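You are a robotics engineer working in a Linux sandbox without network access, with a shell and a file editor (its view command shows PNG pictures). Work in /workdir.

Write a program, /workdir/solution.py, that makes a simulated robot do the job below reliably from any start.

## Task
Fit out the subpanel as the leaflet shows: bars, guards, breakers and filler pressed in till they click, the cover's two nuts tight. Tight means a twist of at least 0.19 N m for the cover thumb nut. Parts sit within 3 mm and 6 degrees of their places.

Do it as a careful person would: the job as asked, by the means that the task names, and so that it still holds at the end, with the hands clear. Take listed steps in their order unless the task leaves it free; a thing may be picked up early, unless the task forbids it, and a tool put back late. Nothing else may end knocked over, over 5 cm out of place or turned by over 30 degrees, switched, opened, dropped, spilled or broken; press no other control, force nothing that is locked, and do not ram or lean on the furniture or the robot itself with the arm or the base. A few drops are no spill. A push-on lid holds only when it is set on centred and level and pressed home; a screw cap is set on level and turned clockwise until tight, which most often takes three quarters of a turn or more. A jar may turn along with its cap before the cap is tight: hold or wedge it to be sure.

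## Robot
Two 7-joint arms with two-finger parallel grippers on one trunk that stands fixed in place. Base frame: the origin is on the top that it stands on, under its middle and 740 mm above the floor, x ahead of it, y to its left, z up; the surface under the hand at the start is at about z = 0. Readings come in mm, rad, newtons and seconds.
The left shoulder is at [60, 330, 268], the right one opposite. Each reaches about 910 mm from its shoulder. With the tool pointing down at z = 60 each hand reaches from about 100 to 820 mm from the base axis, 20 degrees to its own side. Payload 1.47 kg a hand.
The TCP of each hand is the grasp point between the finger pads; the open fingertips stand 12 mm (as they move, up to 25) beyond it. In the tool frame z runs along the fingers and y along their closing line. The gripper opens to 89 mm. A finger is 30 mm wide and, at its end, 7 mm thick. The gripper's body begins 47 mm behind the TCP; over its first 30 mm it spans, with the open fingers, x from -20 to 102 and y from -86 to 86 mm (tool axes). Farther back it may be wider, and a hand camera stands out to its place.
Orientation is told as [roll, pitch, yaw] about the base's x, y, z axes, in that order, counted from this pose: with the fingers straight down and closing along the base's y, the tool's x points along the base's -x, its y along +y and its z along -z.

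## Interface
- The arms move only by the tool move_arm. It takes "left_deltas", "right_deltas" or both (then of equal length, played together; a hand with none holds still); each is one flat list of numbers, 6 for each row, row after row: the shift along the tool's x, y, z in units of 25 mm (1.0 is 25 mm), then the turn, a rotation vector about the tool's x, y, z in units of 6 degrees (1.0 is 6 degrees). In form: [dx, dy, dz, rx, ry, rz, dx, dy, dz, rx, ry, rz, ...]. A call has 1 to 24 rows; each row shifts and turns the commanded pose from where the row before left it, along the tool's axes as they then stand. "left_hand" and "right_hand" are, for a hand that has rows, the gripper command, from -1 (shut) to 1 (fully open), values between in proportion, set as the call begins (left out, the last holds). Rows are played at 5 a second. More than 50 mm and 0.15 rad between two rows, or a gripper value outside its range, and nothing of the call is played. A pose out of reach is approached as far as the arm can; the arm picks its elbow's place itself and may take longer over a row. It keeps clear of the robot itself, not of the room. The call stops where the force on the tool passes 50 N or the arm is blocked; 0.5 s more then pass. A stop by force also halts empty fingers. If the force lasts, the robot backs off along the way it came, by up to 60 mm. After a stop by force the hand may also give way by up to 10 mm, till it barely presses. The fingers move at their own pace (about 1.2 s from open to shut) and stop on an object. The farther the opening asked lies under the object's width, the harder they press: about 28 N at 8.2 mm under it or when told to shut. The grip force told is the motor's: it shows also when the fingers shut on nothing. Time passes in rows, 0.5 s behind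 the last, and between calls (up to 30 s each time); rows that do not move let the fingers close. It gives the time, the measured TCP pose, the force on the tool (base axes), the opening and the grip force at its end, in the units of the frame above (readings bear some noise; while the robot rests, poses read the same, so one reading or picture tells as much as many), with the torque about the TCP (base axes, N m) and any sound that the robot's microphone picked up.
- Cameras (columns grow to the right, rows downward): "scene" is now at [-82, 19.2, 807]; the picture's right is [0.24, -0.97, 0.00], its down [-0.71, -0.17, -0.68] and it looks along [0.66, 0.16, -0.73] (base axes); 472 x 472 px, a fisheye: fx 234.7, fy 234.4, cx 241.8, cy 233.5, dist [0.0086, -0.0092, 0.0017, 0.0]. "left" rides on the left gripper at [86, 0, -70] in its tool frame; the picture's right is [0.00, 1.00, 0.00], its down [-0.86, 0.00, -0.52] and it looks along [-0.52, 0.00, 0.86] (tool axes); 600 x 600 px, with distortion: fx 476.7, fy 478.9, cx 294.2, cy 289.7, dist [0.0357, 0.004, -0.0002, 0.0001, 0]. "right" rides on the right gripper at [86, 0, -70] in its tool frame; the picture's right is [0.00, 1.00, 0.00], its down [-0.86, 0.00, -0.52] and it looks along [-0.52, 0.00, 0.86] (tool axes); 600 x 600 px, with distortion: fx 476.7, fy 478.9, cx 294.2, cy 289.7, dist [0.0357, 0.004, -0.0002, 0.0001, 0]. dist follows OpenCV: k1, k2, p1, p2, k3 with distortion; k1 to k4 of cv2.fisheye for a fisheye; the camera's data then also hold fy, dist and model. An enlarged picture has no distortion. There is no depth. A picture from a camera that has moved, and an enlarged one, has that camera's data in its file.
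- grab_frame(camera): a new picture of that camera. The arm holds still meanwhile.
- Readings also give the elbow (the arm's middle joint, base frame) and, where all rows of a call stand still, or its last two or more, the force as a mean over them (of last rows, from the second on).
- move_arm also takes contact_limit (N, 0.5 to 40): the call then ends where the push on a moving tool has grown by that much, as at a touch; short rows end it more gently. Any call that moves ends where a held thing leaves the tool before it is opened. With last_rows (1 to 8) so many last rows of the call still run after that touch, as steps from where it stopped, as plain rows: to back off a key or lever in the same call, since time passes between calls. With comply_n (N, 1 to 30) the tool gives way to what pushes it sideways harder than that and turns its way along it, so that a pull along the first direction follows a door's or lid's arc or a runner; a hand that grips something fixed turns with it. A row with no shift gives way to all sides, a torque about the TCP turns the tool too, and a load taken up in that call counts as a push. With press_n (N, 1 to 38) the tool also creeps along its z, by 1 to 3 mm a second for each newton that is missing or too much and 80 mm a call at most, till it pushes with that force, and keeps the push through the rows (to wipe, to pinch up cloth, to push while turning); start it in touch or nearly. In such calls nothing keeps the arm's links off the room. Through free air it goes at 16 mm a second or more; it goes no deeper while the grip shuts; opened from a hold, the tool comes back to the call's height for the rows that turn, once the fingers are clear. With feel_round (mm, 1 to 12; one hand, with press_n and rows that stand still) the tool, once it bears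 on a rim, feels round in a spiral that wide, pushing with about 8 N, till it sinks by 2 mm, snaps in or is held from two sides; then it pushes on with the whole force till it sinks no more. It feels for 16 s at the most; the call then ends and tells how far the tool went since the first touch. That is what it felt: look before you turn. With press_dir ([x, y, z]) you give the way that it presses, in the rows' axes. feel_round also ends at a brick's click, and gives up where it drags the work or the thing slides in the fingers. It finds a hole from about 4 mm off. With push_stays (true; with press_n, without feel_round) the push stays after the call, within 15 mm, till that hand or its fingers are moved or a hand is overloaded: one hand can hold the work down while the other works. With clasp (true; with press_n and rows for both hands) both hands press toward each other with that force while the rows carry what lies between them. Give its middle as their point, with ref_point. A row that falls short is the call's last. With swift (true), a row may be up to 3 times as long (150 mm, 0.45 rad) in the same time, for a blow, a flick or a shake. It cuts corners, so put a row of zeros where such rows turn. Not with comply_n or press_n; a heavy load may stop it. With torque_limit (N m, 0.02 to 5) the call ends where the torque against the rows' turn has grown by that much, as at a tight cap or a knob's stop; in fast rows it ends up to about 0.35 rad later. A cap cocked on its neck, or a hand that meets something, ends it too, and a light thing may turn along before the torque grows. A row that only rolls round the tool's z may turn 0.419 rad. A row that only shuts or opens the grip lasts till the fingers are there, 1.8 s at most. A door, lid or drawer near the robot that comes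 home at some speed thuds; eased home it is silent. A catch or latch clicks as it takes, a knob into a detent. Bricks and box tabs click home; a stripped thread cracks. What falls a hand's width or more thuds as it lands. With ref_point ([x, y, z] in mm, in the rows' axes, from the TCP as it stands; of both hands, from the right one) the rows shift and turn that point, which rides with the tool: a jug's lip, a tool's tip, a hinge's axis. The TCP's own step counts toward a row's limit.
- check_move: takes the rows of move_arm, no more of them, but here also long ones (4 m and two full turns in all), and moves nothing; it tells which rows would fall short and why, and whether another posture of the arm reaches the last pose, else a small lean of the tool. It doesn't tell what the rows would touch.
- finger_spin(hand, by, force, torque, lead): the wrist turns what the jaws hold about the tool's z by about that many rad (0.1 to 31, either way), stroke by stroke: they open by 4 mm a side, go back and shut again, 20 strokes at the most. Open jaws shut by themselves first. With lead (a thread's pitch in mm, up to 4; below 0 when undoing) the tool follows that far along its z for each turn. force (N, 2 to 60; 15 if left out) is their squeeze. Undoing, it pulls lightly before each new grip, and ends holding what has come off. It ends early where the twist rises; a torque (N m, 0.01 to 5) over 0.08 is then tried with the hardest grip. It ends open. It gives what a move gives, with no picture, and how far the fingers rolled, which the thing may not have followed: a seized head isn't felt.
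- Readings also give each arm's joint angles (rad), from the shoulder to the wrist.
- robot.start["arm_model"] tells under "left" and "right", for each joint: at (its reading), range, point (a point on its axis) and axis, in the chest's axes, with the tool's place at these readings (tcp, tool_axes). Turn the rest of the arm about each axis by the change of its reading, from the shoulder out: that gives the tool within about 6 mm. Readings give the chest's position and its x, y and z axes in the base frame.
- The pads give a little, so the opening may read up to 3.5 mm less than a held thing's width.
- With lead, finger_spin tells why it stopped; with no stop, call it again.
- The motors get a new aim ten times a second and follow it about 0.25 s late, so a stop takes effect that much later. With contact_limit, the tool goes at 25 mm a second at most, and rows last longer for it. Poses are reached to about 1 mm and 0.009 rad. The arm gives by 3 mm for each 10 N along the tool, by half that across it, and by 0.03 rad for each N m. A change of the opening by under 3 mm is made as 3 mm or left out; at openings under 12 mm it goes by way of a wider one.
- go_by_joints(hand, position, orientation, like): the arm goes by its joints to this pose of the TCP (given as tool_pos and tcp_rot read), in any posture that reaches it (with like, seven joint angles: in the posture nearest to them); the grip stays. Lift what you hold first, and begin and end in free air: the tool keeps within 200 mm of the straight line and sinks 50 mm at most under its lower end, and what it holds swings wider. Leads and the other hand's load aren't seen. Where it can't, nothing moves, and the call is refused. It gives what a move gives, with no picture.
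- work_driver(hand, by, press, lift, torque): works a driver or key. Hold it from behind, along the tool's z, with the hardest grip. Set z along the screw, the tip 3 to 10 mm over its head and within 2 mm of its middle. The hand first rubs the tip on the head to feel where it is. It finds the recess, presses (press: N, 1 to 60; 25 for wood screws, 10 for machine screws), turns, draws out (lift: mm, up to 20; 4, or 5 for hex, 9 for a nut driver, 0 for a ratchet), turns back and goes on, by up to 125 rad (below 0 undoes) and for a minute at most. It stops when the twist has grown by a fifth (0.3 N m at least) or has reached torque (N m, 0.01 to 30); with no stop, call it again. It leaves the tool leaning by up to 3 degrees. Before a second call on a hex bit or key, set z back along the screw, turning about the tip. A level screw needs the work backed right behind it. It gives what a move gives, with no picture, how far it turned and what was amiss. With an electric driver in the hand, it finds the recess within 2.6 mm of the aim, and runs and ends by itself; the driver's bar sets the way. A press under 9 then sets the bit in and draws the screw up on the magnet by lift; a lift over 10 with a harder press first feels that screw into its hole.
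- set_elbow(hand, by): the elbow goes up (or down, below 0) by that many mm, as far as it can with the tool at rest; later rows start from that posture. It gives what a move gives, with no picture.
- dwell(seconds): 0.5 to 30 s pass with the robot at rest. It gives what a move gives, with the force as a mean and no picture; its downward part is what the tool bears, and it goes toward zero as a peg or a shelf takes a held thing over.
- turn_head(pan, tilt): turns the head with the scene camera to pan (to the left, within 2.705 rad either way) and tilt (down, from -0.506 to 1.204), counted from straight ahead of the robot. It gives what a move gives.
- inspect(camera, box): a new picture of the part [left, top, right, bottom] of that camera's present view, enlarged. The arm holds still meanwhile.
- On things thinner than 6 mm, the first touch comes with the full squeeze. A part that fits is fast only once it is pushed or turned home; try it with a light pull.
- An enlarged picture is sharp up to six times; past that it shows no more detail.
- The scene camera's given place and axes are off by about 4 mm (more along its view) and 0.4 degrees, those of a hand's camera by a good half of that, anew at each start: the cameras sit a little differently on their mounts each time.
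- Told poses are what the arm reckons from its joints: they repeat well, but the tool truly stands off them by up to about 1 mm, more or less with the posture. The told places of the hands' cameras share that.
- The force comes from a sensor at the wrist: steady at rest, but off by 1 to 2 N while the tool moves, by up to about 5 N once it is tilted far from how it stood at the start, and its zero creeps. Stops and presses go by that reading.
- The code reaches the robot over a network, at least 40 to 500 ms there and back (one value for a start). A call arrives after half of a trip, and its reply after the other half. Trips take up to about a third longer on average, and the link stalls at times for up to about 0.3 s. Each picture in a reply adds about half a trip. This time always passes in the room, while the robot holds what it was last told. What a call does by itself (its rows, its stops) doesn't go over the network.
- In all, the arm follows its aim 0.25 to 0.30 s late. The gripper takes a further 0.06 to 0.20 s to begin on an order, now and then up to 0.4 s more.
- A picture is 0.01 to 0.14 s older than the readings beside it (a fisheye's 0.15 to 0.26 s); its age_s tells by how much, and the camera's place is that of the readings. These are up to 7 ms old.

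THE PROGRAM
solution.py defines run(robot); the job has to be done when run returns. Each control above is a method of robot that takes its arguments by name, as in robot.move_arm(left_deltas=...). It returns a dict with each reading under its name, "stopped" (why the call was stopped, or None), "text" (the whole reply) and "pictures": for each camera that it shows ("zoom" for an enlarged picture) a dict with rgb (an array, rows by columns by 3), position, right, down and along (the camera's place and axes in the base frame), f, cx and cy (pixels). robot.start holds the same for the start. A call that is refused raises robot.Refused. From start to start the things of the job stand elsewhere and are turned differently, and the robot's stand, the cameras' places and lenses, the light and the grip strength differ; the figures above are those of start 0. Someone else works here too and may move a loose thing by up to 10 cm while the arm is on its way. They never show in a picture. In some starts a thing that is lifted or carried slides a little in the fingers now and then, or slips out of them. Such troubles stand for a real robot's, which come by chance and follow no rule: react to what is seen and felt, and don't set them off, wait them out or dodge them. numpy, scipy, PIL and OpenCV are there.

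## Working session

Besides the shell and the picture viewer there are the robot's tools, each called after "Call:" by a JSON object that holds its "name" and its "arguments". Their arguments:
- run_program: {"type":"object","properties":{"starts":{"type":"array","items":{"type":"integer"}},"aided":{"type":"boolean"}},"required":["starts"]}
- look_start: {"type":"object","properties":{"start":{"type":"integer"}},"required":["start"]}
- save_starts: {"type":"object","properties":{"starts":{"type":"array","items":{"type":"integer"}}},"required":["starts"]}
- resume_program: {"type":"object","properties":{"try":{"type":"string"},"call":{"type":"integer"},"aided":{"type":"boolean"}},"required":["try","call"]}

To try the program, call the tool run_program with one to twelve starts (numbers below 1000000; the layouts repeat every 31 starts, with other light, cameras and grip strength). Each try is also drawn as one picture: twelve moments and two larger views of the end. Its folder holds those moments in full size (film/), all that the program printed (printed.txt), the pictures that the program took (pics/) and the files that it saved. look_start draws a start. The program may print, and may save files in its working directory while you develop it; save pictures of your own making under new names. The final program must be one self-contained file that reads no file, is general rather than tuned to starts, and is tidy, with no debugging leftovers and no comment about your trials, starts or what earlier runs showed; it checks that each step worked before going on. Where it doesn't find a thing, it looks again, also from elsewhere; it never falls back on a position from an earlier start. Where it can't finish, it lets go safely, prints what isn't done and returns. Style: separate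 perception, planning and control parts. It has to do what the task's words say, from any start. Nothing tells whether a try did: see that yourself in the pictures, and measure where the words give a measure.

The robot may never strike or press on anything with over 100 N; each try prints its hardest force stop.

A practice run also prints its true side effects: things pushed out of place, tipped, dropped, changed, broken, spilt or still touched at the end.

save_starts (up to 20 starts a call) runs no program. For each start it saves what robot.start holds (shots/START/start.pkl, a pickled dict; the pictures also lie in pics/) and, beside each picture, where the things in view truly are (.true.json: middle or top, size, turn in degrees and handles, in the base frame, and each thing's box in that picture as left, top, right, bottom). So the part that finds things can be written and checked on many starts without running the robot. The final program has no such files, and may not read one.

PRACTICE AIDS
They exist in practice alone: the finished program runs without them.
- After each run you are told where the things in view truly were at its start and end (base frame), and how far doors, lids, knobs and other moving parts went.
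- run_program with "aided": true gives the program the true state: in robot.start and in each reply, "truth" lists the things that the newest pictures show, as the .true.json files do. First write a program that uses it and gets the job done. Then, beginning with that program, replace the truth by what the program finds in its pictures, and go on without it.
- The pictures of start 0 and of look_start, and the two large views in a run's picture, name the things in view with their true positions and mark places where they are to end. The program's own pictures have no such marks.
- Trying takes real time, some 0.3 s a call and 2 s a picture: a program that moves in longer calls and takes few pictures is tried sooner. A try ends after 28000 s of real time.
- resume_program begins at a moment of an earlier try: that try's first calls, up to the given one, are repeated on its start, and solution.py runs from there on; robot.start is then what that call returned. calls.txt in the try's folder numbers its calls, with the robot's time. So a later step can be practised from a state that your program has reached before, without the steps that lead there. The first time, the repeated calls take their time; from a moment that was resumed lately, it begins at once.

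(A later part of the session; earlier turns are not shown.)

```bash
cd /workdir; cat src/i_handling.py src/j_job.py; cat dev/hook.py
```

```text
# =============================================================================
# Handling: taking a part, setting it down, and fitting it
# =============================================================================


FORCES = (12, 22, 31, 39, 46)  # the steps by which a push grows till a part clicks
TIGHT = 0.26  # the twist for a nut, in N m: well over the 0.19 asked


class Handler:
    """Carries out one planned move of one thing."""

    def __init__(self, scout, thing, move):
        self.scout, self.body, self.world = scout, scout.body, scout.world
        self.thing, self.kind, self.move = thing, thing.kind, move
        self.arm = self.body.use(move.side)

    def pick(self):
        """Takes the thing; or leaves it and says no, if it lies otherwise than the plan supposed."""
        arm, thing, grip, opening = self.arm, self.thing, self.move.grip, self.move.opening
        self.body.travel(arm, thing.pose @ grip.tool, opening)
        tips = apply(thing.pose @ grip.tool, gripper_points(opening)[0])
        height = apply(thing.pose, self.kind.shape.corners)[:, 2].max() + 10 - tips[:, 2].min()
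        arm.sink(raised(thing.pose @ grip.tool, height))
        seen = self.scout.confirm(arm, thing)
        if seen is None:
            return False
        arm.line(raised(seen @ grip.tool, height))
        arm.sink(seen @ grip.tool)
        arm.grip(max(0, grip.width - 12))
        if not self.holds():
            arm.grip(opening)
            arm.rise(height)
            self.body.planner.refused.append((arm.side, seen @ grip.tool))
            raise Setback("the fingers didn't shut on the part", thing.middle)
        self.world.things.remove(thing)
        self.body.load = Thing(self.kind, inverse(grip.tool))
        return True

    def holds(self):
        return -4.5 < self.arm.width - self.move.grip.width < 2.5

    def hover(self, goal):
        """Brings the load just over all that is near its goal, and sees how it sits in the fingers.

        Gives the picture, the height, and how far the load has slid: infinite if it can't be made out.
        """
        arm, load = self.arm, self.body.load
        tool = goal @ inverse(load.pose)
        height = max(12, 6 - Relief(self.world).over(apply(tool, swept(load)), 6).min())
        if norm(arm.aim[:2, 3] - tool[:2, 3]) > 15 or norm(rotvec(inverse(arm.aim) @ tool)) > 0.4:
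            self.body.travel(arm, tool)
        arm.sink(raised(tool, height))
        if not self.holds():
            raise Setback("the part has left the fingers", arm.tool[:3, 3])
        view = self.scout.view(arm)
        for reach in (6, 15):
            held, match = fit_in_hand(view, self.kind, load.pose, reach)
            if match.support > 0.4:
                slide, load.pose = norm(apply(held - load.pose, self.kind.shape.corners)).max(), held
                return view, height, slide
        return view, height, math.inf

    def let_go(self, opening, T):
        self.thing, self.body.load = Thing(self.kind, T), None
        self.world.things.append(self.thing)
        self.arm.grip(opening)

    def set_down(self, goal):
        arm = self.arm
        seen = self.hover(goal)[2] < math.inf
        tool = goal @ inverse(self.body.load.pose)
        if seen:
            arm.sink(raised(tool, 6))
        arm.touch(raised(tool, -3), 1.5, 3)
        self.let_go(self.move.opening, goal)
        arm.rise(15, step=5)

    def put_back(self):
        """After a setback: gets the hand empty, with its load back where it came from. Tells whether it was still held."""
        self.arm.grip(max(0, self.move.grip.width - 12))
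        if not self.holds():
            self.body.load = None
            self.world.forget(self.arm.tool[:3, 3], 150)
            return False
        self.set_down(self.thing.pose)
        return True

    def fit(self):
        """Sets the load on its seat and makes it fast there."""
        arm = self.arm
        for miss in ((0, 0), (0, 0), (1.2, 0), (-1.2, 0), (0, 1.2), (0, -1.2)):
            seat, above = self.set_on_seat(miss)
            if seat is not None:
                self.make_fast(seat)
            if not self.body.load:
                break
            arm.rise(above[2, 3] - arm.aim[2, 3], step=8)
        if self.thing.loose:
            raise Setback("the part doesn't go home")

    def set_on_seat(self, miss):
        """Lowers the load till it rests. Gives the seat's pose as this arm sees it (None if the load stays high) and the pose above."""
        arm, world, goal = self.arm, self.world, self.move.goal
        view, height, slide = self.hover(goal)
        if slide > 6:
            view, height, slide = self.hover(goal)
        if slide == math.inf:
            raise Setback("the part can't be made out between the fingers")
        seat = fit_box(view, [world.box] + world.fitted, goal[:3, 3])[0] @ goal
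        tool = shift(*miss) @ seat @ inverse(self.body.load.pose)
        arm.settle(raised(tool, height))
        arm.touch(raised(tool, -3), 3, 4)
        return seat if arm.tool[2, 3] - tool[2, 3] < (10 if self.kind is NUT else 4.5) else None, raised(tool, height)

    def make_fast(self, seat):
        """Presses or screws the load home. A part that doesn't click is kept in the fingers where they can press it."""
        arm, kind = self.arm, self.kind
        if kind is NUT:
            self.screw_down(seat)
        elif kind is COVER:
            self.release(False)
            self.note(self.scout.locate(arm, self.thing, seat) < 6)
        elif kind in BARS or kind is GUARD:  # these would slide in the fingers under the whole push
            arm.press(FORCES[:1])
            self.release(arm.clicked)
            if self.thing.loose:
                self.press_on_top(seat)
        else:
            arm.press(FORCES)
            if arm.clicked:
                self.release(True)

    def note(self, home):
        if home:
            self.thing.loose, self.thing.pose = False, self.move.goal
            self.world.fitted.append(self.thing)

    def release(self, home):
        self.let_go(self.move.grip.width + 6, self.move.goal)
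        self.note(home)
        self.arm.rise(22, step=8)

    def press_on_top(self, seat):
        arm = self.arm
        top = hanging(apply(seat, (0, 0, self.kind.shape.high[2] + fingertip(0))), heading(arm.aim[:, 0]))
        arm.grip(0)
        arm.line(raised(top, 6))
        arm.touch(raised(top, -3), 1.5, 3)
        arm.press(FORCES)
        self.note(arm.clicked)
        arm.rise(15, step=8)
        if self.thing.loose:
            self.scout.locate(arm, self.thing, seat)

    def screw_down(self, seat):
        arm, width = self.arm, self.move.grip.width
        self.let_go(width + 8, self.move.goal)
        arm.settle(hanging(apply(seat, (0, 0, 9.5 + fingertip(width))), heading(arm.aim[:, 0])))
        for _ in range(6):
            arm.spin(31, force=15, torque=TIGHT, lead=1.0)
            if arm.stopped:
                break
        tight = "torque asked for" in arm.stopped
        arm.rise(22, step=8)
        self.note(self.scout.locate(arm, self.thing, seat) < 2.5 and tight)

# =============================================================================
# The job: fetch each part, turn it upright where need be, and fit it
# =============================================================================


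class Job:
    def __init__(self, robot):
        feet = [Thing(COLUMN, shift(*model["point"][0][:2]), False) for model in map(robot.start["arm_model"].get, ("left", "right"))]
        self.world = World(feet + [Thing(MAST, shift(), False)])
        self.planner = Planner(robot.start, self.world)
        self.body = Body(robot, self.planner)
        self.scout = Scout(self.body)
        self.todo = leaflet_steps()

    def prepare(self):
        self.scout.survey()
        self.scout.calibrate("left")
        wanted = Counter(step.kind for step in self.todo)
        self.scout.explore(lambda: all(len(self.world.of_kind(kind)) >= count for kind, count in wanted.items()))

    def work(self):
        while self.todo:
            self.do(self.todo[0])
            self.todo.pop(0)

    def leave(self):
        for arm in self.body.arms.values():
            try:
                self.body.park(arm)
            except Setback as setback:
                print(f"The {arm.side} arm stays where it is: {setback}")
        for step in self.todo:
            print(f"Not done: {step.name}")

    def do(self, step):
        """Works at one step till its part is fast."""
        doubt, setbacks, fitted = None, 0, len(self.world.fitted)
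        self.planner.refused.clear()
        for _ in range(24):
            try:
                spot, doubt = doubt, None
                if spot is not None:
                    self.scout.review(spot)
                self.advance(step)
            except Setback as setback:
                print(f"{step.name}: {setback}")
                doubt, setbacks = setback.where, setbacks + 1
            if len(self.world.fitted) > fitted:
                return
            if setbacks > 6 or self.body.load:
                break
        raise Setback(f"giving up on the {step.name}")

    def advance(self, step):
        """Makes one move with the step's part."""
        self.scout.search(step.kind)
        thing, move = self.choose(step)
        self.scout.calibrate(move.side)
        handler = Handler(self.scout, thing, move)
        if not handler.pick():
            return
        try:
            handler.fit() if move.final else handler.set_down(move.goal)
        except Setback as setback:
            if self.body.load and not handler.put_back():
                raise Setback("the part slipped out of the fingers", handler.arm.tool[:3, 3]) from setback
            raise

    def choose(self, step):
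        """A part for the step, and the best planned move with it whose poses the robot can take."""
        kind = step.kind
        for thing in sorted(self.world.of_kind(kind), key=lambda t: norm(t.middle - self.world.box.middle) + 1000 * (kind.rest_of(t.pose) > 0)):
            for move in itertools.islice(self.planner.moves(thing, step), 12):
                arm = self.body.use(move.side)
                beyond = [T @ move.grip.tool for T in (thing.pose, move.goal) if not arm.can_take(T @ move.grip.tool)]
                if not beyond:
                    return thing, move
                self.planner.refused += [(move.side, tool) for tool in beyond]
        raise Setback("there is no way to take the part", thing.middle)


def run(robot):
    job = Job(robot)
    try:
        job.prepare()
        job.work()
    except Setback as setback:
        print(f"Stopped: {setback}")
    finally:
        job.leave()

# ---------------- development hooks (never in the final file)
import pickle,time,base64,zlib,os
np.set_printoptions(precision=2,suppress=True,linewidth=200)
_log=open('log.txt','w'); _G=dict(n=0,clock=0,truth={},t0=time.time(),job=None)
def LOG(*a): print(f"[{_G['n']} {_G['clock']:.0f}s {time.time()-_G['t0']:.0f}]",*a,file=_log,flush=True)
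def SAY(*a): LOG(*a); _print(*a)
_print=print
def print(*a,**k):
    if 'file' not in k: LOG('PRINT',*a)
    _print(*a,**k)
def six(T): return np.append(T[:3,3],rotvec(T)/DEG)
class Spy:
    def __init__(s,r): s._r=r; s.start=r.start; s.Refused=r.Refused
    def __getattr__(s,name):
        f=getattr(s._r,name)
        def g(**k):
            _G['n']+=1
            t0=time.time()
            try: rep=f(**k)
            except s._r.Refused as e: LOG('  REFUSED',name,str(e)[:150],{a:np.array(v) for a,v in k.items() if a in('position','like')},[a.joints for a in _G['job'].body.arms.values() if a.side==k.get('hand')]); raise
            e=_G.setdefault('T',{}).setdefault(name,[0,0]); e[0]+=1; e[1]+=time.time()-t0
            _G['clock']=rep.get('clock',_G['clock'])
            t=rep.get('truth')
            if t:
                _G['truth']=t['things'] if isinstance(t,dict) else t
                _G.setdefault('all',{}).update({(o['name'],tuple(o['centre'])):o for o in _G['truth']})
            side=k.get('hand') or ('left' if 'left_deltas' in k else 'right')
            if name=='check_move':
                if 'every row' not in rep['text'] and 'another posture' not in rep['text']: LOG('  check',rep['text'][:200].replace('\n',' '))
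            elif name!='inspect':
                extra={a:v for a,v in rep.items() if not a.startswith(('left_','right_','chest','head','stop')) and 'joints allow' not in a and a not in('text','pictures','truth','clock','arm_model') and v is not None}
                opts={a:v for a,v in k.items() if not a.endswith('deltas') and a not in('hand','position','orientation','like','press_dir')}
                if opts or extra or rep['stopped'] or norm(np.array(rep[side+'_ft_force']))>6:
                    LOG('  ',name,side[0],{a:round(v,2) if isinstance(v,float) else v for a,v in opts.items()},'p',np.array(rep[side+'_tool_pos']),'F',np.array(rep[side+'_ft_force']),'M',np.array(rep[side+'_torque']),'w',rep[side+'_width'],extra or '',(rep['stopped'] or '')[:90])
            return rep
        return g
def draw_match(tag,match):
    views=list({id(t[0]):t[0] for t in match.terms}.values())
    for j,v in enumerate(views):
        im=cv2.resize((255*(v.rgb/255.)**0.65).astype('uint8'),None,fx=1.5,fy=1.5,interpolation=cv2.INTER_CUBIC)
        for (view,sh,place),e,fit in zip(match.terms,match.edges,getattr(match,'fits',[])):
            if view is not v: continue
            T=place(match.x); i=e.index
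            a=(v.pixels(apply(T,sh.middle[i]-0.4*sh.half[i]))+.5)*1.5-.5; b=(v.pixels(apply(T,sh.middle[i]+0.4*sh.half[i]))+.5)*1.5-.5
            for p,q,f in zip(a,b,fit): cv2.line(im,tuple((p*16).astype(int)),tuple((q*16).astype(int)),(0,255,255) if f>0.4 else (255,60,200),1,cv2.LINE_AA,4)
        cv2.imwrite(f"o{_G['n']:04d}_{tag}{j or ''}.jpg",im[...,::-1],[1,80])
def keep(tag,view,**k):
    pickle.dump(dict(png=cv2.imencode('.png',view.rgb)[1],f=view.f,centre=view.centre,told=view.told,pose=view.pose,camera=view.camera,
        things=[(t.kind.name,t.pose,t.loose) for t in _G['job'].world.things],width=_G['job'].body.arms[view.camera].width,truth=_G['truth'],**k),open(f"k{_G['n']:04d}_{tag}.pkl",'wb'))
def wrapf(name,after,owner=None):
    f=getattr(owner,name) if owner else globals()[name]
    def g(*a,**k):
        r=f(*a,**k); after(r,*a,**k); return r
    if owner: setattr(owner,name,g)
    else: globals()[name]=g
def _hand(r,view,kind,held,reach):
    LOG(' in hand',kind.name,six(shift(z=-15)@r[0]@inverse(held)@shift(z=15)),'sup %.2f seen %.0f'%(r[1].support,r[1].seen),r[1].doubt[:3]); draw_match('hand',r[1]); keep('hand',view,kind=kind.name,held=held)
wrapf('fit_in_hand',_hand)
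def _box(r,view,things,about): LOG(' box fit',r[1].x*[1,1,1,1e3,1e3,1e3],'sup %.2f seen %.0f'%(r[1].support,r[1].seen)); draw_match('box',r[1])
wrapf('fit_box',_box)
def _cal(r,views,things): LOG(' calib',r[2].x*[1,1,1e3,1,1,1,1e3,1e3,1e3],'sup %.2f'%r[2].support,len(views),r[2].doubt[:6]); draw_match('cal',r[2])
wrapf('calibrate',_cal)
def _near(r,view,things,about,spread,reach):
    if things[0].kind is not BOX:
        kind=things[0].kind; LOG(' pregrasp',kind.name,r[1].x*[1,1,1,1/DEG,1/DEG,1/DEG],'sup %.2f seen %.0f'%(r[1].support,r[1].seen)); 
        if _G.get('pre')!=_G['n']: _G['pre']=_G['n']; draw_match('pre',r[1]); keep('pre',view,kind=kind.name,T=things[0].pose)
wrapf('fit_near',_near)
def _id(r,finder,at,kinds,*a,**k):
    LOG(' identify',r and '%.2f %s rest %d'%(r[0],r[1].kind.name,r[1].kind.rest_of(r[1].pose)),finder.view.ground(at,10)[:2]); keep('id',finder.view,at=at,mat=finder.mat,found=r and (r[0],r[1].kind.name,r[1].pose))
wrapf('identify',_id,Finder)
def _rv(r,s,point): LOG(' reviewed',point,[(t.kind.name,t.kind.rest_of(t.pose),t.middle) for t in s.world.things if t.loose and norm(t.middle-point)<200],[(o['name'],o['centre'],o['tilt']) for o in _G['truth'] if norm(np.array(o['centre'])-point)<200])
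wrapf('review',_rv,Scout)
def _loc(r,s,arm,thing,seat): LOG(' located',thing.kind.name,'%.1f'%r)
wrapf('locate',_loc,Scout)
def _cf(r,s,arm,thing):
    if r is None: LOG(' REPLAN',thing.kind.name)
wrapf('confirm',_cf,Scout)
def _lean(T): return math.degrees(math.atan2(T[2,0],-T[2,2]))
_pick=Handler.pick
def pick(s):
    thing,m=s.thing,s.move
    LOG('MOVE',thing.kind.name,m.side,'from',thing.middle,'r%d'%thing.kind.rest_of(thing.pose),'final' if m.final else 'rest %d'%thing.kind.rest_of(m.goal),'lean %.0f>%.0f w %.0f/%.0f'%(_lean(thing.pose@m.grip.tool),_lean(m.goal@m.grip.tool),m.grip.width,m.opening),'to',m.goal[:3,3]); return _pick(s)
Handler.pick=pick
def _on(r,s,miss): LOG(' TOUCH',(s.arm.tool@s.body.load.pose-(s.move.goal if r[0] is None else r[0]))[:3,3],'HIGH' if r[0] is None else '',s.arm.clicked)
wrapf('set_on_seat',_on,Handler)
_arr=Arm._check_arrival
def arr(s,goal):
    e=s.tool[:3,3]-goal[:3,3]; _G.setdefault('E',[]).append((_G['n'],*e,*rotvec(pose(rotation=s.tool[:3,:3]@goal[:3,:3].T))/DEG))
    if norm(e)>2: LOG('  MISS',e,'F',s.force,s.text[:300].replace('\n',' | ') if norm(e)>6 else '')
    return _arr(s,goal)
Arm._check_arrival=arr
KINDS={k.name:k for k in PARTS+[BOX,COVER,LEAFLET,COLUMN,MAST]}
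def state(job,robot):
    w=job.world
    return dict(things=[(t.kind.name,t.pose,t.loose,t in w.fitted) for t in w.things],maps=[np.packbits(m) for m in(w.clear,w.strange,w.table)],mats=w.mats,todo=len(job.todo),refused=job.planner.refused,
        arms={k:(a.mount,a.calibrated,a.aim) for k,a in job.body.arms.items()},start={k:v for k,v in robot.start.items() if k in('arm_model','chest position')},n=_G['n'])
def restore(job,d):
    w=job.world; w.things[:]=[Thing(KINDS[n],T,l) for n,T,l,_ in d['things']]; w.fitted=[t for t,e in zip(w.things,d['things']) if e[3]]; w.box=[t for t in w.things if t.kind is BOX][0]
    w.clear,w.strange,w.table=[np.unpackbits(m).reshape(w.clear.shape)>0 for m in d['maps']]; w.mats=d['mats']; job.todo=job.todo[len(job.todo)-d['todo']:]; job.planner.refused=d['refused']
    if hasattr(job,'body'):
        for k,a in job.body.arms.items(): a.mount,a.calibrated,aim=d['arms'][k]; a.aim=aim if norm(aim[:3,3]-a.tool[:3,3])<3 else a.tool
_adv=Job.advance
def advance(s,step,*a):
    LOG('STEP',step.name); pickle.dump(state(s,_G['robot']),open(f"s{_G['n']:04d}.pkl",'wb')); return _adv(s,step,*a)
Job.advance=advance
RESUME=None
import traceback
class TimeUp(BaseException): pass
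def work(s):
    _G['failed']=[]
    while s.todo and len(_G['failed'])<3:
        if time.time()-_G['t0']>LIMIT: print('TIME UP'); return
        try: s.do(s.todo[0])
        except Exception as e:
            print('FAILED',s.todo[0].name,repr(e)[:200]); LOG(traceback.format_exc()); _G['failed'].append(s.todo[0].name)
            if s.body.load: return
        s.todo.pop(0)
Job.work=work
LIMIT=6600
def run(robot):
    d=RESUME and pickle.loads(zlib.decompress(base64.b64decode(RESUME)))
    robot=_G['robot']=Spy(robot)
    if d: robot.start={**robot.start,**d['start']}; _G['n']=d['n']
    job=_G['job']=Job(robot)
    try:
        if d: restore(job,d)
        else: job.prepare(); LOG('FOUND',Counter(t.kind.name for t in job.world.things if t.loose))
        job.work()
    except Setback as e: print('Stopped:',e)
    finally:
        if job.world.box: pickle.dump(state(job,robot),open('end.pkl','wb'))
        job.leave()
        np.save('E.npy',np.array(_G.get('E',[]))); LOG('END',{k:(v[0],round(v[1]/v[0],1)) for k,v in _G.get('T',{}).items()},'cpu %.0f'%time.process_time()); _print('left',len(job.todo),'failed',_G.get('failed'),'calls',_G['n'],'clock',_G['clock'],'real %.0f'%(time.time()-_G['t0']))
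```

```bash
cd /workdir; cat src/c_matching.py
```

```text
# =============================================================================
# Perception, part 1: pictures, and matching shapes to their edges
# =============================================================================


def fill(image, points, value=1):
    """Paints the convex hull of these points."""
    cv2.fillConvexPoly(image, cv2.convexHull(np.rint(np.clip(points, -3e4, 3e4) * 8).astype(np.int32)), value, shift=3)


def widen(image, by):
    """Spreads the highest values of an image by so many pixels; below 0, the lowest."""
    size = 2 * round(abs(by)) + 1
    disc = cv2.getStructuringElement(cv2.MORPH_ELLIPSE, (size, size))
    return (cv2.dilate if by > 0 else cv2.erode)(image.astype(np.uint8) if image.dtype == bool else image, disc)


class View:
    """An undistorted picture of a hand's camera; mount is the camera's true pose, counted from the told one."""

    def __init__(self, picture, camera="", mount=np.eye(4), blockers=()):
        self.camera, self.rgb, self.f = camera, np.asarray(picture["rgb"]), picture["f"]
        self.centre = np.array([picture["cx"], picture["cy"]])
        self.size = len(self.rgb[0]), len(self.rgb)
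        axes = np.array([picture["right"], picture["down"], picture["along"]]).T
        self.told = pose(picture["position"], Rotation.from_matrix(axes).as_matrix())
        self.pose, self.tool = self.told @ mount, self.told @ inverse(CAMERA)
        self.blockers = list(blockers)  # (shape, pose) of known things that may hide others
        self.tone = cv2.GaussianBlur(np.sqrt(self.rgb.astype(np.float32) / 255), (0, 0), 0.7)

    def pixels(self, points):
        """Pixels of points in the camera's frame."""
        return points[..., :2] / np.maximum(points[..., 2:], 1.0) * self.f + self.centre

    def project(self, points):
        return self.pixels(apply(inverse(self.pose), points))

    def ground(self, pixels, height=0.0):
        """Where the rays of these pixels meet a level plane."""
        rays = (np.asarray(pixels, float) - self.centre) / self.f
        rays = np.concatenate([rays, np.ones_like(rays[..., :1])], -1) @ self.pose[:3, :3].T
        return self.pose[:3, 3] + rays * (height - self.pose[2, 3]) / np.minimum(rays[..., 2:], -0.02)

    def inside(self, pixels, margin=2):
        return ((pixels > margin) & (pixels < np.subtract(self.size, 1 + margin))).all(-1)

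    def blocked(self, points, own=None):
        """Which points lie behind the known things; own: the (shape, pose) that they belong to."""
        hidden = np.zeros(len(points), bool)
        for shape, T in self.blockers:
            if not (own and shape is own[0] and norm(T[:3, 3] - own[1][:3, 3]) < (15 if shape.high[0] < 100 else 100)):
                back = inverse(T)
                hidden |= shape.hides(apply(back, self.pose[:3, 3]), apply(back, points), 0.3)
        return hidden

    def outline(self, solids, T, grow=0):
        """The pixels that these solids cover, and so many more all round."""
        mask = np.zeros(self.size[::-1], np.uint8)
        for solid in solids:
            corners = apply(inverse(self.pose) @ T, solid)
            ahead, behind = corners[corners[:, 2] >= 20], corners[corners[:, 2] < 20]
            cuts = behind + (ahead[:, None] - behind) * (20 - behind[:, 2:]) / (ahead[:, None, 2:] - behind[:, 2:])
            if len(ahead):
                fill(mask, self.pixels(np.vstack([ahead, cuts.reshape(-1, 3)])))
        return widen(mask, grow) > 0

    def sample(self, pixels, image=None):
        image = self.tone if image is None else image
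        rows = pixels.reshape(len(pixels), -1, 2).astype(np.float32)
        values = cv2.remap(image, rows, None, cv2.INTER_LINEAR, borderMode=cv2.BORDER_REPLICATE)
        return values.reshape(pixels.shape[:-1] + image.shape[2:])


class Edges:
    """The picture's edges that run beside the visible edge pieces of a shape."""

    def __init__(self, view, shape, T, reach):
        """T is the shape's pose in the camera's frame; reach is how far to look, in mm."""
        index = shape.visible(inverse(T)[:3, 3])
        middle, half = apply(T, shape.middle[index]), shape.half[index] @ T[:3, :3].T
        at = view.pixels(middle)
        run = view.pixels(middle + 0.8 * half) - at
        keep = view.inside(at, 4) & (middle[:, 2] > 30) & (norm(run) > 1.0)
        keep[keep] = ~view.blocked(apply(view.pose, middle[keep]), (shape, view.pose @ T))
        self.view, self.index, self.points = view, index[keep], shape.middle[index[keep]]
        self.at, self.across = at[keep], unit(run[keep])[:, ::-1] * (1, -1)
        self.pixel = middle[keep, 2] / view.f  # mm for each pixel
        self.weight = np.minimum(1, norm(run[keep]) * self.pixel / 2.5)
        self.offset, self.strength = np.zeros((2, len(self.at), 1))
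        if len(self.at):
            self._find_peaks(run[keep], reach)

    def _find_peaks(self, run, reach):
        count = int(np.clip(2 * reach / np.median(self.pixel), 8, 160))
        steps = np.arange(-count - 2, count + 3) / 2
        along = np.linspace(-1, 1, 7)[:, None] * run[:, None, None]
        profile = self.view.sample(self.at[:, None, None] + steps[:, None, None] * self.across[:, None, None] + along)
        profile = profile.mean(2)
        slope = norm(profile[:, 2:] - profile[:, :-2])
        before, here, after = slope[:, :-2], slope[:, 1:-1], slope[:, 2:]
        peak = (here > before) & (here >= after)
        offset = steps[2:-2] + 0.25 * (after - before) / np.maximum(2 * here - before - after, 1e-6)
        strength = np.where(peak, here ** 2 / (here ** 2 + 0.015 ** 2), 0) * (0.75 + 0.25 * here / (here + 0.05))
        best = np.argsort(-strength, axis=1)[:, :4 + count // 8]
        self.offset = np.take_along_axis(np.where(peak, offset, 0), best, 1) * self.pixel[:, None]
        self.strength = np.take_along_axis(strength, best, 1)

    def moved(self, T):
        """How far each piece moves across itself, in mm, if the shape has this pose instead."""
        return ((self.view.pixels(apply(T, self.points)) - self.at) * self.across).sum(1) * self.pixel

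    def likeness(self, moved, blur):
        """For pieces moved by so much: how well they lie on each of the edges found."""
        width = np.hypot(blur, 0.55 * self.pixel).reshape((-1,) + (1,) * moved.ndim)
        spread = (len(self.at),) + (1,) * (moved.ndim - 1) + (self.offset.shape[1],)
        gap = (moved[..., None] - self.offset.reshape(spread)) / width
        return self.strength.reshape(spread) * np.exp(-0.5 * gap ** 2)


class Match:
    """Finds the numbers x for which shapes lie best on the edges of pictures.

    Each term is (view, shape, place); place(x) is the shape's pose in that view's camera.
    """

    def __init__(self, terms, spread, start=None):
        self.terms, self.spread = terms, np.asarray(spread, float)
        self.x = np.zeros(len(spread)) if start is None else np.array(start, float)
        self.support = self.seen = 0.0
        self.doubt = self.spread.copy()

    def _measure(self, reach):
        self.edges = [Edges(view, shape, place(self.x), reach) for view, shape, place in self.terms]
        steps = np.diag(self.spread * 1e-3)
        self.slopes = [np.stack([e.moved(place(self.x + step)) * 1e3 for step in steps], 1)
                       for e, (_, _, place) in zip(self.edges, self.terms)]
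        return sum(len(e.at) for e in self.edges) >= 4

    def search(self, reach, tries=1500):
        """Look for the best fit among all that move the edges by up to about reach mm."""
        if not self._measure(reach):
            return self
        rng = np.random.default_rng(0)
        slopes = np.vstack(self.slopes)
        values, axes = np.linalg.eigh(slopes.T @ slopes / len(slopes))
        scale = np.sqrt(np.maximum(values, 1e-9))
        grid = np.linspace(-reach, reach, 161)
        rows = np.arange(len(slopes))[:, None]
        best, width = np.zeros((1, len(self.x))), reach / 2.5
        while width > 0.15:
            table = np.vstack([e.weight[:, None] * e.likeness(np.tile(grid, (len(e.at), 1)), 0.15 + width / 4).max(2)
                               for e in self.edges])
            table[:, (0, -1)] = 0
            jitter = rng.standard_normal((tries, len(self.x))) * np.minimum(1, width / scale)
            trials = np.vstack([best, best[np.arange(tries) % len(best)] + jitter @ axes.T])
            cells = np.clip(np.rint((slopes @ trials.T / reach + 1) * 80), 0, 160).astype(int)
            score = table[rows, cells].mean(0) - 0.002 * ((trials + self.x / self.spread) ** 2).sum(1)
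            best, width = trials[np.argsort(-score)[:40]], width * 0.6
        self.x = self.x + best[0] * self.spread
        return self

    def refine(self, blurs=(0.5, 0.3, 0.15)):
        """Settle on the nearest edges; support then tells what share of the pieces lie on one."""
        for blur in blurs:
            if not self._measure(4 * blur + 1):
                self.support = self.seen = 0.0
                return self
            step = np.zeros(len(self.x))
            for _ in range(6):
                normal, pull = np.eye(len(step)), -self.x / self.spread
                for e, slopes in zip(self.edges, self.slopes):
                    like = e.likeness(slopes @ step, blur)
                    like *= (e.weight / (like.sum(1) + 0.1) / (0.3 ** 2 + e.pixel ** 2))[:, None]
                    normal += slopes.T @ (slopes * like.sum(1)[:, None])
                    pull = pull + slopes.T @ (like * e.offset).sum(1)
                step = np.linalg.solve(normal, pull)
            self.x = self.x + step * self.spread
        self.doubt = np.sqrt(np.diag(np.linalg.inv(normal))) * self.spread
        self.fits = [e.likeness(slopes @ step, 0.3).max(1, initial=0) for e, slopes in zip(self.edges, self.slopes)]
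        self.seen = sum(e.weight.sum() for e in self.edges)
        self.support = sum(e.weight @ fit for e, fit in zip(self.edges, self.fits)) / self.seen
        return self
```

```bash
cd /workdir; cat src/d_scene.py
```

```text
# =============================================================================
# Perception, part 2: which things lie where on the mat
# =============================================================================

TINTS = np.array([[1 / 3, 1 / 3, 1 / 3], [-0.85, 1, -0.15], [0, 1, -1]], np.float32).T  # lightness, green, yellow

# How each paint differs from the mat beside it, and by how much that varies, in the tints above
PAINTS = {
    "dark": ((-0.46, -0.18, -0.19), (0.28, 0.05, 0.08)),
    "steel": ((-0.4, -0.17, -0.2), (0.4, 0.05, 0.08)),
    "grey": ((0.52, -0.16, -0.21), (0.2, 0.05, 0.07)),
    "white": ((0.78, -0.16, -0.17), (0.25, 0.05, 0.07)),
    "silver": ((0.45, -0.14, -0.19), (0.4, 0.07, 0.08)),
    "brass": ((0.12, -0.24, 0.52), (0.4, 0.07, 0.14)),
    "yellow": ((0.25, -0.14, 0.92), (0.35, 0.06, 0.27)),
    "button": ((0.1, -0.15, 0.4), (0.5, 0.08, 0.4)),
    "blue": ((0.0, 0.12, -0.72), (0.3, 0.12, 0.15)),
    "red": ((-0.12, -0.93, -0.1), (0.3, 0.2, 0.1)),
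}
MAT = np.array([4.5, 0.09, 0.31])  # roughly: each camera's own figure is found from here


def paint_cost(paint, colour, trust_in_light=1.0):
    middle, spread = PAINTS[paint]
    return float(((colour - middle) / spread) ** 2 @ (trust_in_light, 1, 1))


def first(entry):
    return entry[0]


class Thing:
    def __init__(self, kind, T, loose=True):
        self.kind, self.pose, self.loose = kind, T, loose

    @property
    def middle(self):
        return apply(self.pose, self.kind.middle)


def telltale(view, kind, T):
    """For a bar: 1 if its top in this pose shows the row of screws, -1 if it is bare, 0 if it is out of sight."""
    if kind not in BARS:
        return 0.0
    screws, eye, ramp = round(kind.shape.high[0] / 7), apply(inverse(T), view.pose[:3, 3]), unit(np.arange(28) - 13.5)[:, None]
    ripples = []
    for y, z in itertools.product((-3, 0, 3), (16.4, 17)):
        line = np.array([(x, y, 17) for x in np.arange(0.25 - 7 * screws, 7 * screws, 0.5)])
        points = apply(T, line + (z - 17) * Z)
        pixels = view.project(points)
        seen = view.inside(pixels) & ~view.blocked(points, (kind.shape, T)) & ~kind.shape.hides(eye, line, -0.1)
        rows = view.sample(pixels).reshape(screws, 28, 3)[seen.reshape(screws, 28).all(1)]  # one row for each screw
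        if len(rows) > 1:
            rows = rows - rows.mean(1, keepdims=True) - ramp * (rows * ramp).sum(1, keepdims=True)
            ripples.append(((rows.sum(0) ** 2).sum() - (rows ** 2).sum()) / (28 * len(rows) * (len(rows) - 1)))
    return float(np.clip(math.sqrt(max(0, *ripples)) / 0.015 - 2, -1, 1)) if ripples else 0.0


class Finder:
    """Explains what a picture shows against the mat, by the outlines, edges and colours of things."""

    def __init__(self, view, mat):
        self.view = view
        colour = np.log(cv2.GaussianBlur(view.rgb.astype(np.float32), (0, 0), 0.8) + 8) @ TINTS
        some = colour[::4, ::4].reshape(-1, 3)
        for _ in range(5):
            alike = (np.abs(some - mat) < (9, 0.07, 0.14)).all(1)
            if alike.mean() > 0.15:
                mat = np.median(some[alike], 0)
        self.mat, self.colour = mat, colour - mat
        self.glare = (view.rgb.max(2) >= 225) & (self.colour[..., 0] > 0.5)
        self.bare = (np.hypot(self.colour[..., 1] / 0.085, self.colour[..., 2] / 0.17) < 1) & ~self.glare
        self.hidden = np.pad(np.zeros(np.subtract(self.bare.shape, 4), bool), 2, constant_values=True)
        for shape, T in view.blockers:
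            self.hidden |= view.outline(shape.solids, T, 5)
        self.bare &= ~self.hidden
        self.filled = np.where(self.bare, -1, ~self.hidden).astype(np.float32)  # 1: a thing, -1: the mat, 0: can't tell

    def scale(self, point):
        """Pixels for each mm at this point."""
        return self.view.f / max(apply(inverse(self.view.pose), point)[2], 50)

    def explain(self, thing, margin=3.0):
        covered = self.view.outline(thing.kind.shape.solids, thing.pose, 1 + margin * self.scale(thing.pose[:3, 3]))
        self.filled[covered & (self.filled > 0)] = 0

    def guesses(self, kind, rest, at, yaws=None):
        """(score, pose) of the two ways in which a thing near this pixel would fill its outline best."""
        view, height = self.view, apply(rest, kind.middle)[2]
        spot = view.ground(at, height)
        cell = max(1.4, kind.radius / 24) * self.scale(spot)
        half = 48 if kind.radius > 25 else 24
        grid = np.mgrid[-half:half, -half:half].T * cell + at
        window = view.sample(grid, cv2.blur(self.filled, (math.ceil(cell),) * 2)) * view.inside(grid, 0)
        spectrum = cv2.dft(window.astype(np.float32))
        if yaws is None:
            yaws = np.arange(0, 2 * math.pi / (kind.repeat if rest[2, 2] > 0.9 else 1) - 1e-3, 10 * DEG)
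        solids, scores, poses, reach = kind.shape.solids[:8], [], [], round(0.45 * half)
        corners, ends = apply(rest, np.vstack(solids)), np.cumsum([len(solid) for solid in solids])[:-1]
        for yaw in yaws:
            inside = np.zeros(window.shape, np.uint8)
            for outline in np.split((view.project(apply(flat(*spot[:2], yaw), corners)) - at) / cell + half, ends):
                fill(inside, outline)
            kernel = (1.5 * inside - 0.5 * widen(inside, 3)).astype(np.float32)
            score = cv2.idft(cv2.mulSpectrums(spectrum, cv2.dft(kernel), 0, conjB=True), flags=cv2.DFT_SCALE | cv2.DFT_REAL_OUTPUT)
            _, best, _, where = cv2.minMaxLoc(np.roll(score, reach, (0, 1))[:2 * reach + 1, :2 * reach + 1])
            scores.append(best / max(np.abs(kernel).sum(), 1))
            poses.append(flat(*view.ground(at + (np.array(where) - reach) * cell, height)[:2], yaw) @ rest)
        peaks = np.nonzero((scores >= np.roll(scores, 1)) & (scores >= np.roll(scores, -1)))[0]
        return sorted(((scores[k], poses[k]) for k in peaks), key=first, reverse=True)[:2]

    def shares(self, kind, T):
        """What share of a thing's outline shows something, shows the mat, and spills over its border."""
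        view, scale = self.view, self.scale(apply(T, kind.middle))
        inside = view.outline(kind.shape.solids, T)
        core = widen(inside, -1 - 0.7 * scale) > 0
        ring = (widen(inside, 2 + 3.5 * scale) > 0) & (widen(inside, 1 + 1.2 * scale) == 0)
        in_view = view.inside(view.project(apply(T, kind.shape.middle))).mean()
        if not core.any() or not ring.any():
            return 0.0, 0.0, 0.0
        return in_view * (self.filled[core] > 0).mean(), in_view * self.bare[core].mean(), (self.filled[ring] > 0).mean()

    def colours(self, kind, T):
        """The colour that each paint of a thing shows, against the mat round it."""
        view = self.view
        labels = np.zeros(view.size[::-1], np.uint8)
        far = [-norm(apply(T, solid.mean(0)) - view.pose[:3, 3]) for solid in kind.shape.solids]
        for k in np.argsort(far):
            fill(labels, view.project(apply(T, kind.shape.solids[k])), 1 + kind.paints.index(kind.paints[k]))
        near = (widen(labels, 12) > 0) & self.bare
        light = np.percentile(self.colour[near, 0], 70) if near.any() else 0.0
        colours = {}
        for paint in set(kind.paints):
            k = kind.paints.index(paint)
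            rows, columns = np.nonzero((widen(labels == 1 + k, -1) > 0) & ~self.glare)
            pixels = np.transpose([columns, rows])[::1 + len(rows) // 100]
            pixels = pixels[~view.blocked(view.ground(pixels, apply(T, kind.shape.solids[k].mean(0))[2]), (kind.shape, T))]
            if len(pixels) >= 6:
                colours[paint] = np.median(self.colour[pixels[:, 1], pixels[:, 0]], 0) - (light, 0, 0)
        return colours

    def discord(self, kind, T):
        """How badly the colours suit such a thing."""
        return min(20.0, sum(min(paint_cost(paint, colour), 14) for paint, colour in self.colours(kind, T).items()))

    def best_sort(self, kind, T, bias=0.0):
        """The kind, among those of this shape, that the colours suit best."""
        sorts = SLIM_BREAKERS if kind in SLIM_BREAKERS else [kind]
        return min(sorts, key=lambda sort: self.discord(sort, T) - bias * (sort is kind))

    def rate(self, kind, T, reach=4.0):
        """Fits a thing that rests on the table near this pose; gives (merit, thing)."""
        T, match = fit_on_table([self.view], kind, T, reach)
        shown, bare, spill = self.shares(kind, T)
        merit = match.support - 2 * bare - 0.7 * spill - 0.02 * self.discord(kind, T) - 2 * max(0, 0.7 - shown)
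        return merit + 0.1 * telltale(self.view, kind, T), Thing(kind, T)

    def identify(self, at, kinds, likely=(), most=6):
        """(merit, thing) for what lies at this pixel, or None. likely: (kind, rest number) pairs besides the usual."""
        half = max(3, round(5 * self.scale(self.view.ground(at))))
        patch = tuple(slice(max(0, int(k) - half), max(0, int(k)) + half) for k in at[::-1])
        if self.glare[patch].mean() < 0.3:
            colour = np.median(self.colour[patch], (0, 1))
            kinds = [kind for kind in kinds if min(paint_cost(paint, colour, 0.2) for paint in kind.paints) < 20]
        ways = [(kind, number) for kind in kinds for number in range(len(kind.rests))]
        rated = []
        for odd in (False, True):
            guesses = [(score, kind, T) for kind, number in ways if odd == (number >= kind.usual and (kind, number) not in likely)
                       for score, T in self.guesses(kind, kind.rests[number], at) if score > 0.4]
            guesses = [(score - 0.01 * self.discord(kind, T), kind, T) for score, kind, T in sorted(guesses, key=first, reverse=True)[:4 * most]]
            guesses.sort(key=first, reverse=True)
            for score, kind, T in guesses[:most]:
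                if score > guesses[0][0] - 0.15:
                    merit, thing = self.rate(kind, T)
                    rated.append((merit - 0.12 * odd, thing))
            if rated and max(map(first, rated)) > 0.3:
                break
        if not rated:
            return None
        best = max(rated, key=first)[1]
        kind = self.best_sort(best.kind, best.pose)
        return max((self.rate(kind, best.pose @ flip) for flip in [np.eye(4)] + kind.flips), key=first)


def fit_on_table(views, kind, T, reach=0.0):
    """The pose, slid and turned on the table, in which a thing lies best on the pictures' edges."""
    middle = apply(T, kind.middle)
    start = shift(-middle[0], -middle[1]) @ T

    def placed(x):
        return flat(middle[0] + x[0], middle[1] + x[1], x[2]) @ start
    size = max(reach, 2.0)
    match = Match([(view, kind.shape, lambda x, back=inverse(view.pose): back @ placed(x)) for view in views],
                  (size, size, size / kind.radius if kind.repeat < 24 or abs(T[2, 2]) < 0.9 else 1e-4))
    if reach:
        match.search(reach, 500)
    return placed(match.refine().x), match


CELL = 2.0
CORNER = np.array([-200.0, -900.0])
CELLS = np.mgrid[:500, :1000].transpose(1, 2, 0) * CELL + CORNER  # the x and y of each cell of the maps


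def cells(points):
    """The index into the maps of the cells under these points."""
    index = np.rint((np.asarray(points)[..., :2] - CORNER) / CELL).astype(int)
    return np.clip(index[..., 0], 0, 499), np.clip(index[..., 1], 0, 999)


def stamp(grid, points, value=1):
    fill(grid, ((np.asarray(points)[:, :2] - CORNER) / CELL)[:, ::-1], value)


def blobs(mask):
    """(area in square mm, mask) of each connected patch of a map."""
    count, labels, stats, _ = cv2.connectedComponentsWithStats(mask.astype(np.uint8))
    return [(stats[k, cv2.CC_STAT_AREA] * CELL ** 2, labels == k) for k in range(1, count)]


class World:
    """What is known of the table: its things, where the mat was seen, and what is there but unexplained."""

    def __init__(self, columns):
        self.things, self.box, self.mats = list(columns), None, {}
        self.fitted = []  # the things that sit in the box
        self.clear, self.strange, self.suspect, self.table = np.zeros((4,) + CELLS.shape[:2], bool)

    def of_kind(self, kind):
        return [thing for thing in self.things if thing.kind is kind and thing.loose]

    @staticmethod
    def on_mat(thing):
        return apply(thing.pose, thing.kind.shape.corners)[:, 2].min() < 3

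    def read(self, view):
        """Notes where a picture shows the mat, and gives its finder."""
        finder = Finder(view, self.mats.get(view.camera, MAT))
        self.mats[view.camera] = finder.mat
        self.clear |= self._spread(view, finder.bare) > 0.9
        solid = [patch for area, patch in blobs(widen(self.clear, -5)) if area > 6000]
        if solid:
            table = np.zeros(self.table.shape, np.uint8)
            stamp(table, CELLS[np.any(solid, 0)])
            self.table = widen(table, 5) > 0
        return finder

    @staticmethod
    def _spread(view, image):
        """An image of the picture's size, laid out on the table."""
        pixels = view.project(np.dstack([CELLS, np.zeros(CELLS.shape[:2])]))
        return view.sample(pixels, image.astype(np.float32)) * view.inside(pixels)

    def prepare(self, finder, but=None):
        """Leaves in a finder only what is on the table and is not a known thing; gives each pixel's place."""
        view = finder.view
        ground = view.ground(np.mgrid[:view.size[0], :view.size[1]].T)
        finder.filled[~self.table[cells(ground)]] = 0
        for thing in self.things:
            if thing is not but:
                finder.explain(thing, 3 if thing.kind in PARTS + [BOX, COVER] else 12)
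        return ground

    @staticmethod
    def _seeds(finder, ground, thinnest, area=True):
        """(pixel, radius in mm) of the thickest unexplained patches, one after the other."""
        view = finder.view
        size = ((ground - view.pose[:3, 3]) @ view.pose[:3, 2]) / view.f
        todo = (area & (size < 2.5)).astype(np.uint8)
        for _ in range(40):
            todo[finder.filled <= 0] = 0
            _, radius, _, at = cv2.minMaxLoc((cv2.distanceTransform(todo, cv2.DIST_L2, 3) * size).astype(np.float32))
            if radius < thinnest:
                return
            yield np.array(at, float), radius
            cv2.circle(todo, at, round(max(1.6 * radius, 14) / size[at[::-1]]), 0, -1)

    def find_large(self, kind, finders, near=None):
        """Looks for the box, the cover or (near a given pose) the leaflet; adds it if it is found."""
        guesses, yaws = [], None if near is None else heading(near[:, 0]) + np.arange(-10, 11, 5) * DEG
        for finder in finders:
            seeds = [at for at, _ in itertools.islice(self._seeds(finder, self.prepare(finder), 25), 6)]
            for at in seeds if near is None else [finder.view.project(apply(near, kind.middle))]:
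                if finder.view.inside(at, -200):
                    guesses += [(score, T, finder) for score, T in finder.guesses(kind, kind.rests[0], at, yaws)[:1]]
        rated = []
        for _, rough, finder in sorted(guesses, key=first, reverse=True)[:3]:
            for _, T in finder.guesses(kind, kind.rests[0], finder.view.project(apply(rough, kind.middle)), yaws):
                T, match = fit_on_table([finder.view], kind, fit_on_table([finder.view], kind, T, 20)[0], 4)
                _, bare, spill = finder.shares(kind, T)
                rated.append((match.support - 2 * bare - 0.3 * spill, Thing(kind, T, loose=kind is COVER)))
        merit, thing = max(rated, key=first, default=(0, None))
        if merit < 0.15:
            return None
        self.things.append(thing)
        return thing

    def station(self, points):
        """Which points lie where this job's parts belong: beside the box and not at the next job."""
        return apply(inverse(self.box.pose), points)[..., 0] < 380

    def _recheck(self, finder):
        """Follows the loose things that a picture shows a little moved, and forgets those that are gone."""
        for thing in [thing for thing in self.things if thing.loose and self.on_mat(thing)]:
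            shown, bare, _ = finder.shares(thing.kind, thing.pose)
            gone = bare > 0.3
            if not gone and shown + bare > 0.85 and finder.scale(thing.middle) > 0.9:
                T, match = fit_on_table([finder.view], thing.kind, thing.pose, 5)
                gone = match.support <= 0.3 and bare > 0.08
                if match.support > 0.3:
                    thing.pose = T
            if gone:
                self.things.remove(thing)
                self.forget(thing.middle, 110 + thing.kind.radius)

    def update(self, finder, closer=None):
        """Brings the things and the maps up to date by a picture; closer(point) gives an enlarged view of what is new."""
        view, inland = finder.view, widen(self.table, -8) > 0
        self._recheck(finder)
        if closer and not any(thing.kind is COVER for thing in self.things):
            self.find_large(COVER, [finder])
        ground, shown = self.prepare(finder), self._spread(view, ~finder.hidden) > 0.9
        if closer:
            self.suspect &= ~shown
        for at, radius in self._seeds(finder, ground, 3, self.station(ground) & inland[cells(ground)]):
            point = view.ground(at, 10)
            near = self.enlarged(closer(point)) if closer and 3.5 < radius < 45 else None
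            found = near and near.identify(near.view.project(point), PARTS)
            if found and found[0] > (0.22 if norm(at - view.centre) < 70 else 0.42):
                self.things.append(found[1])
                finder.explain(found[1])
            elif radius < 45:
                self.suspect |= norm(CELLS - point[:2]) < 10
        self.clear |= self._spread(view, finder.bare) > 0.9
        self.strange[shown] = (widen(widen(self._spread(view, finder.filled) > 0.9, -2), 2) > 0)[shown]
        self.strange &= inland & ~self.clear

    def forget(self, point, radius):
        """Takes the mat round a point as unseen."""
        self.clear &= norm(CELLS - point[:2]) > radius

    def enlarged(self, view, but=None):
        finder = Finder(view, self.mats[view.camera])
        self.prepare(finder, but)
        return finder

    def unexplored(self, visited):
        """The middle of the place that is most likely to hold a part not yet found, or None."""
        covered = np.zeros(self.clear.shape, np.uint8)
        for thing in self.things:
            stamp(covered, apply(thing.pose, thing.kind.shape.corners))
        spots = np.dstack([CELLS, np.zeros(CELLS.shape[:2])])
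        todo = (widen(self.table, -8) > 0) & self.station(spots) & (widen(covered, 3) == 0)
        for spot in visited:
            todo &= norm(spots - spot) > 70
        for mask in (self.strange & todo, self.suspect & todo, ~self.clear & todo):
            mask = widen(mask, -3)
            if mask.any():
                return spots[np.unravel_index((cv2.blur(mask.astype(np.float32), (90, 90)) * mask).argmax(), mask.shape)]
        return None


def calibrate(views, things):
    """Corrects the box's pose and finds a camera's mount, from pictures of the box and the things in it."""
    centre = things[0].pose

    def moved(x):
        return centre @ flat(*x[:3]) @ inverse(centre)
    match = Match([(view, thing.kind.shape, lambda x, view=view, T=thing.pose: inverse(view.told @ nudge(x[3:])) @ moved(x) @ T)
                   for view in views for thing in things], (5, 5, 0.02, 2, 2, 3, 0.004, 0.004, 0.004))
    match.search(12).search(3).refine((0.8, 0.5, 0.3, 0.3))
    return moved(match.x), nudge(match.x[3:]), match


def fit_in_hand(view, kind, held, reach):
    """The pose in the tool's frame of a thing that may have slid and turned between the pads.

    Its distance from the camera shows poorly, so it is taken to have changed no more than its place across the sight.
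    """
    back = inverse(view.pose) @ view.tool
    sight = unit((apply(held, kind.middle) - CAMERA[:3, 3]) * (1, 0, 1))

    def slid(x):
        return about_pads(nudge(np.append(x[:3] @ [np.cross(Y, sight), Y, sight], x[3:]))) @ held

    def fit(depth):
        spread = np.multiply((1, 0.15, 0, 0.006, 0.03, 0.006), reach / 2) + (0, 0, depth, 0, 0, 0)
        return Match([(view, kind.shape, lambda x: back @ slid(x))], spread).search(reach).refine()
    match = fit(0.3)
    if abs(match.x[0]) > 1.2:
        match = fit(abs(match.x[0]) / 2)
    free = fit(reach / 2)
    match = free if free.support > match.support + 0.12 else match
    return slid(match.x), match


def fit_near(view, things, about, spread, reach):
    """The shift by which things stand off their poses, all together, as seen near a point."""
    back, about = inverse(view.pose), pose(about)

    def moved(x):
        return about @ nudge(x) @ inverse(about)
    match = Match([(view, thing.kind.shape, lambda x, T=thing.pose: back @ moved(x) @ T) for thing in things], spread)
    return moved(match.search(reach).refine().x), match


def fit_lying(view, kind, T, reach):
    """How well a thing that lies near this pose fits the picture, and the shift by which it does."""
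    spread = np.multiply((1, 1, 0, 0, 0, 1 / kind.radius if kind is not NUT else 1e-4), reach / 2) + (0, 0, 0.8, 0.003, 0.003, 0)
    change, match = fit_near(view, [Thing(kind, T)], apply(T, kind.middle), spread, reach)
    return match.support + 0.1 * telltale(view, kind, change @ T), change


def fit_box(view, things, about):
    return fit_near(view, things, about, (1.0, 1.0, 0.7, 0.003, 0.003, 0.004), 3)
```

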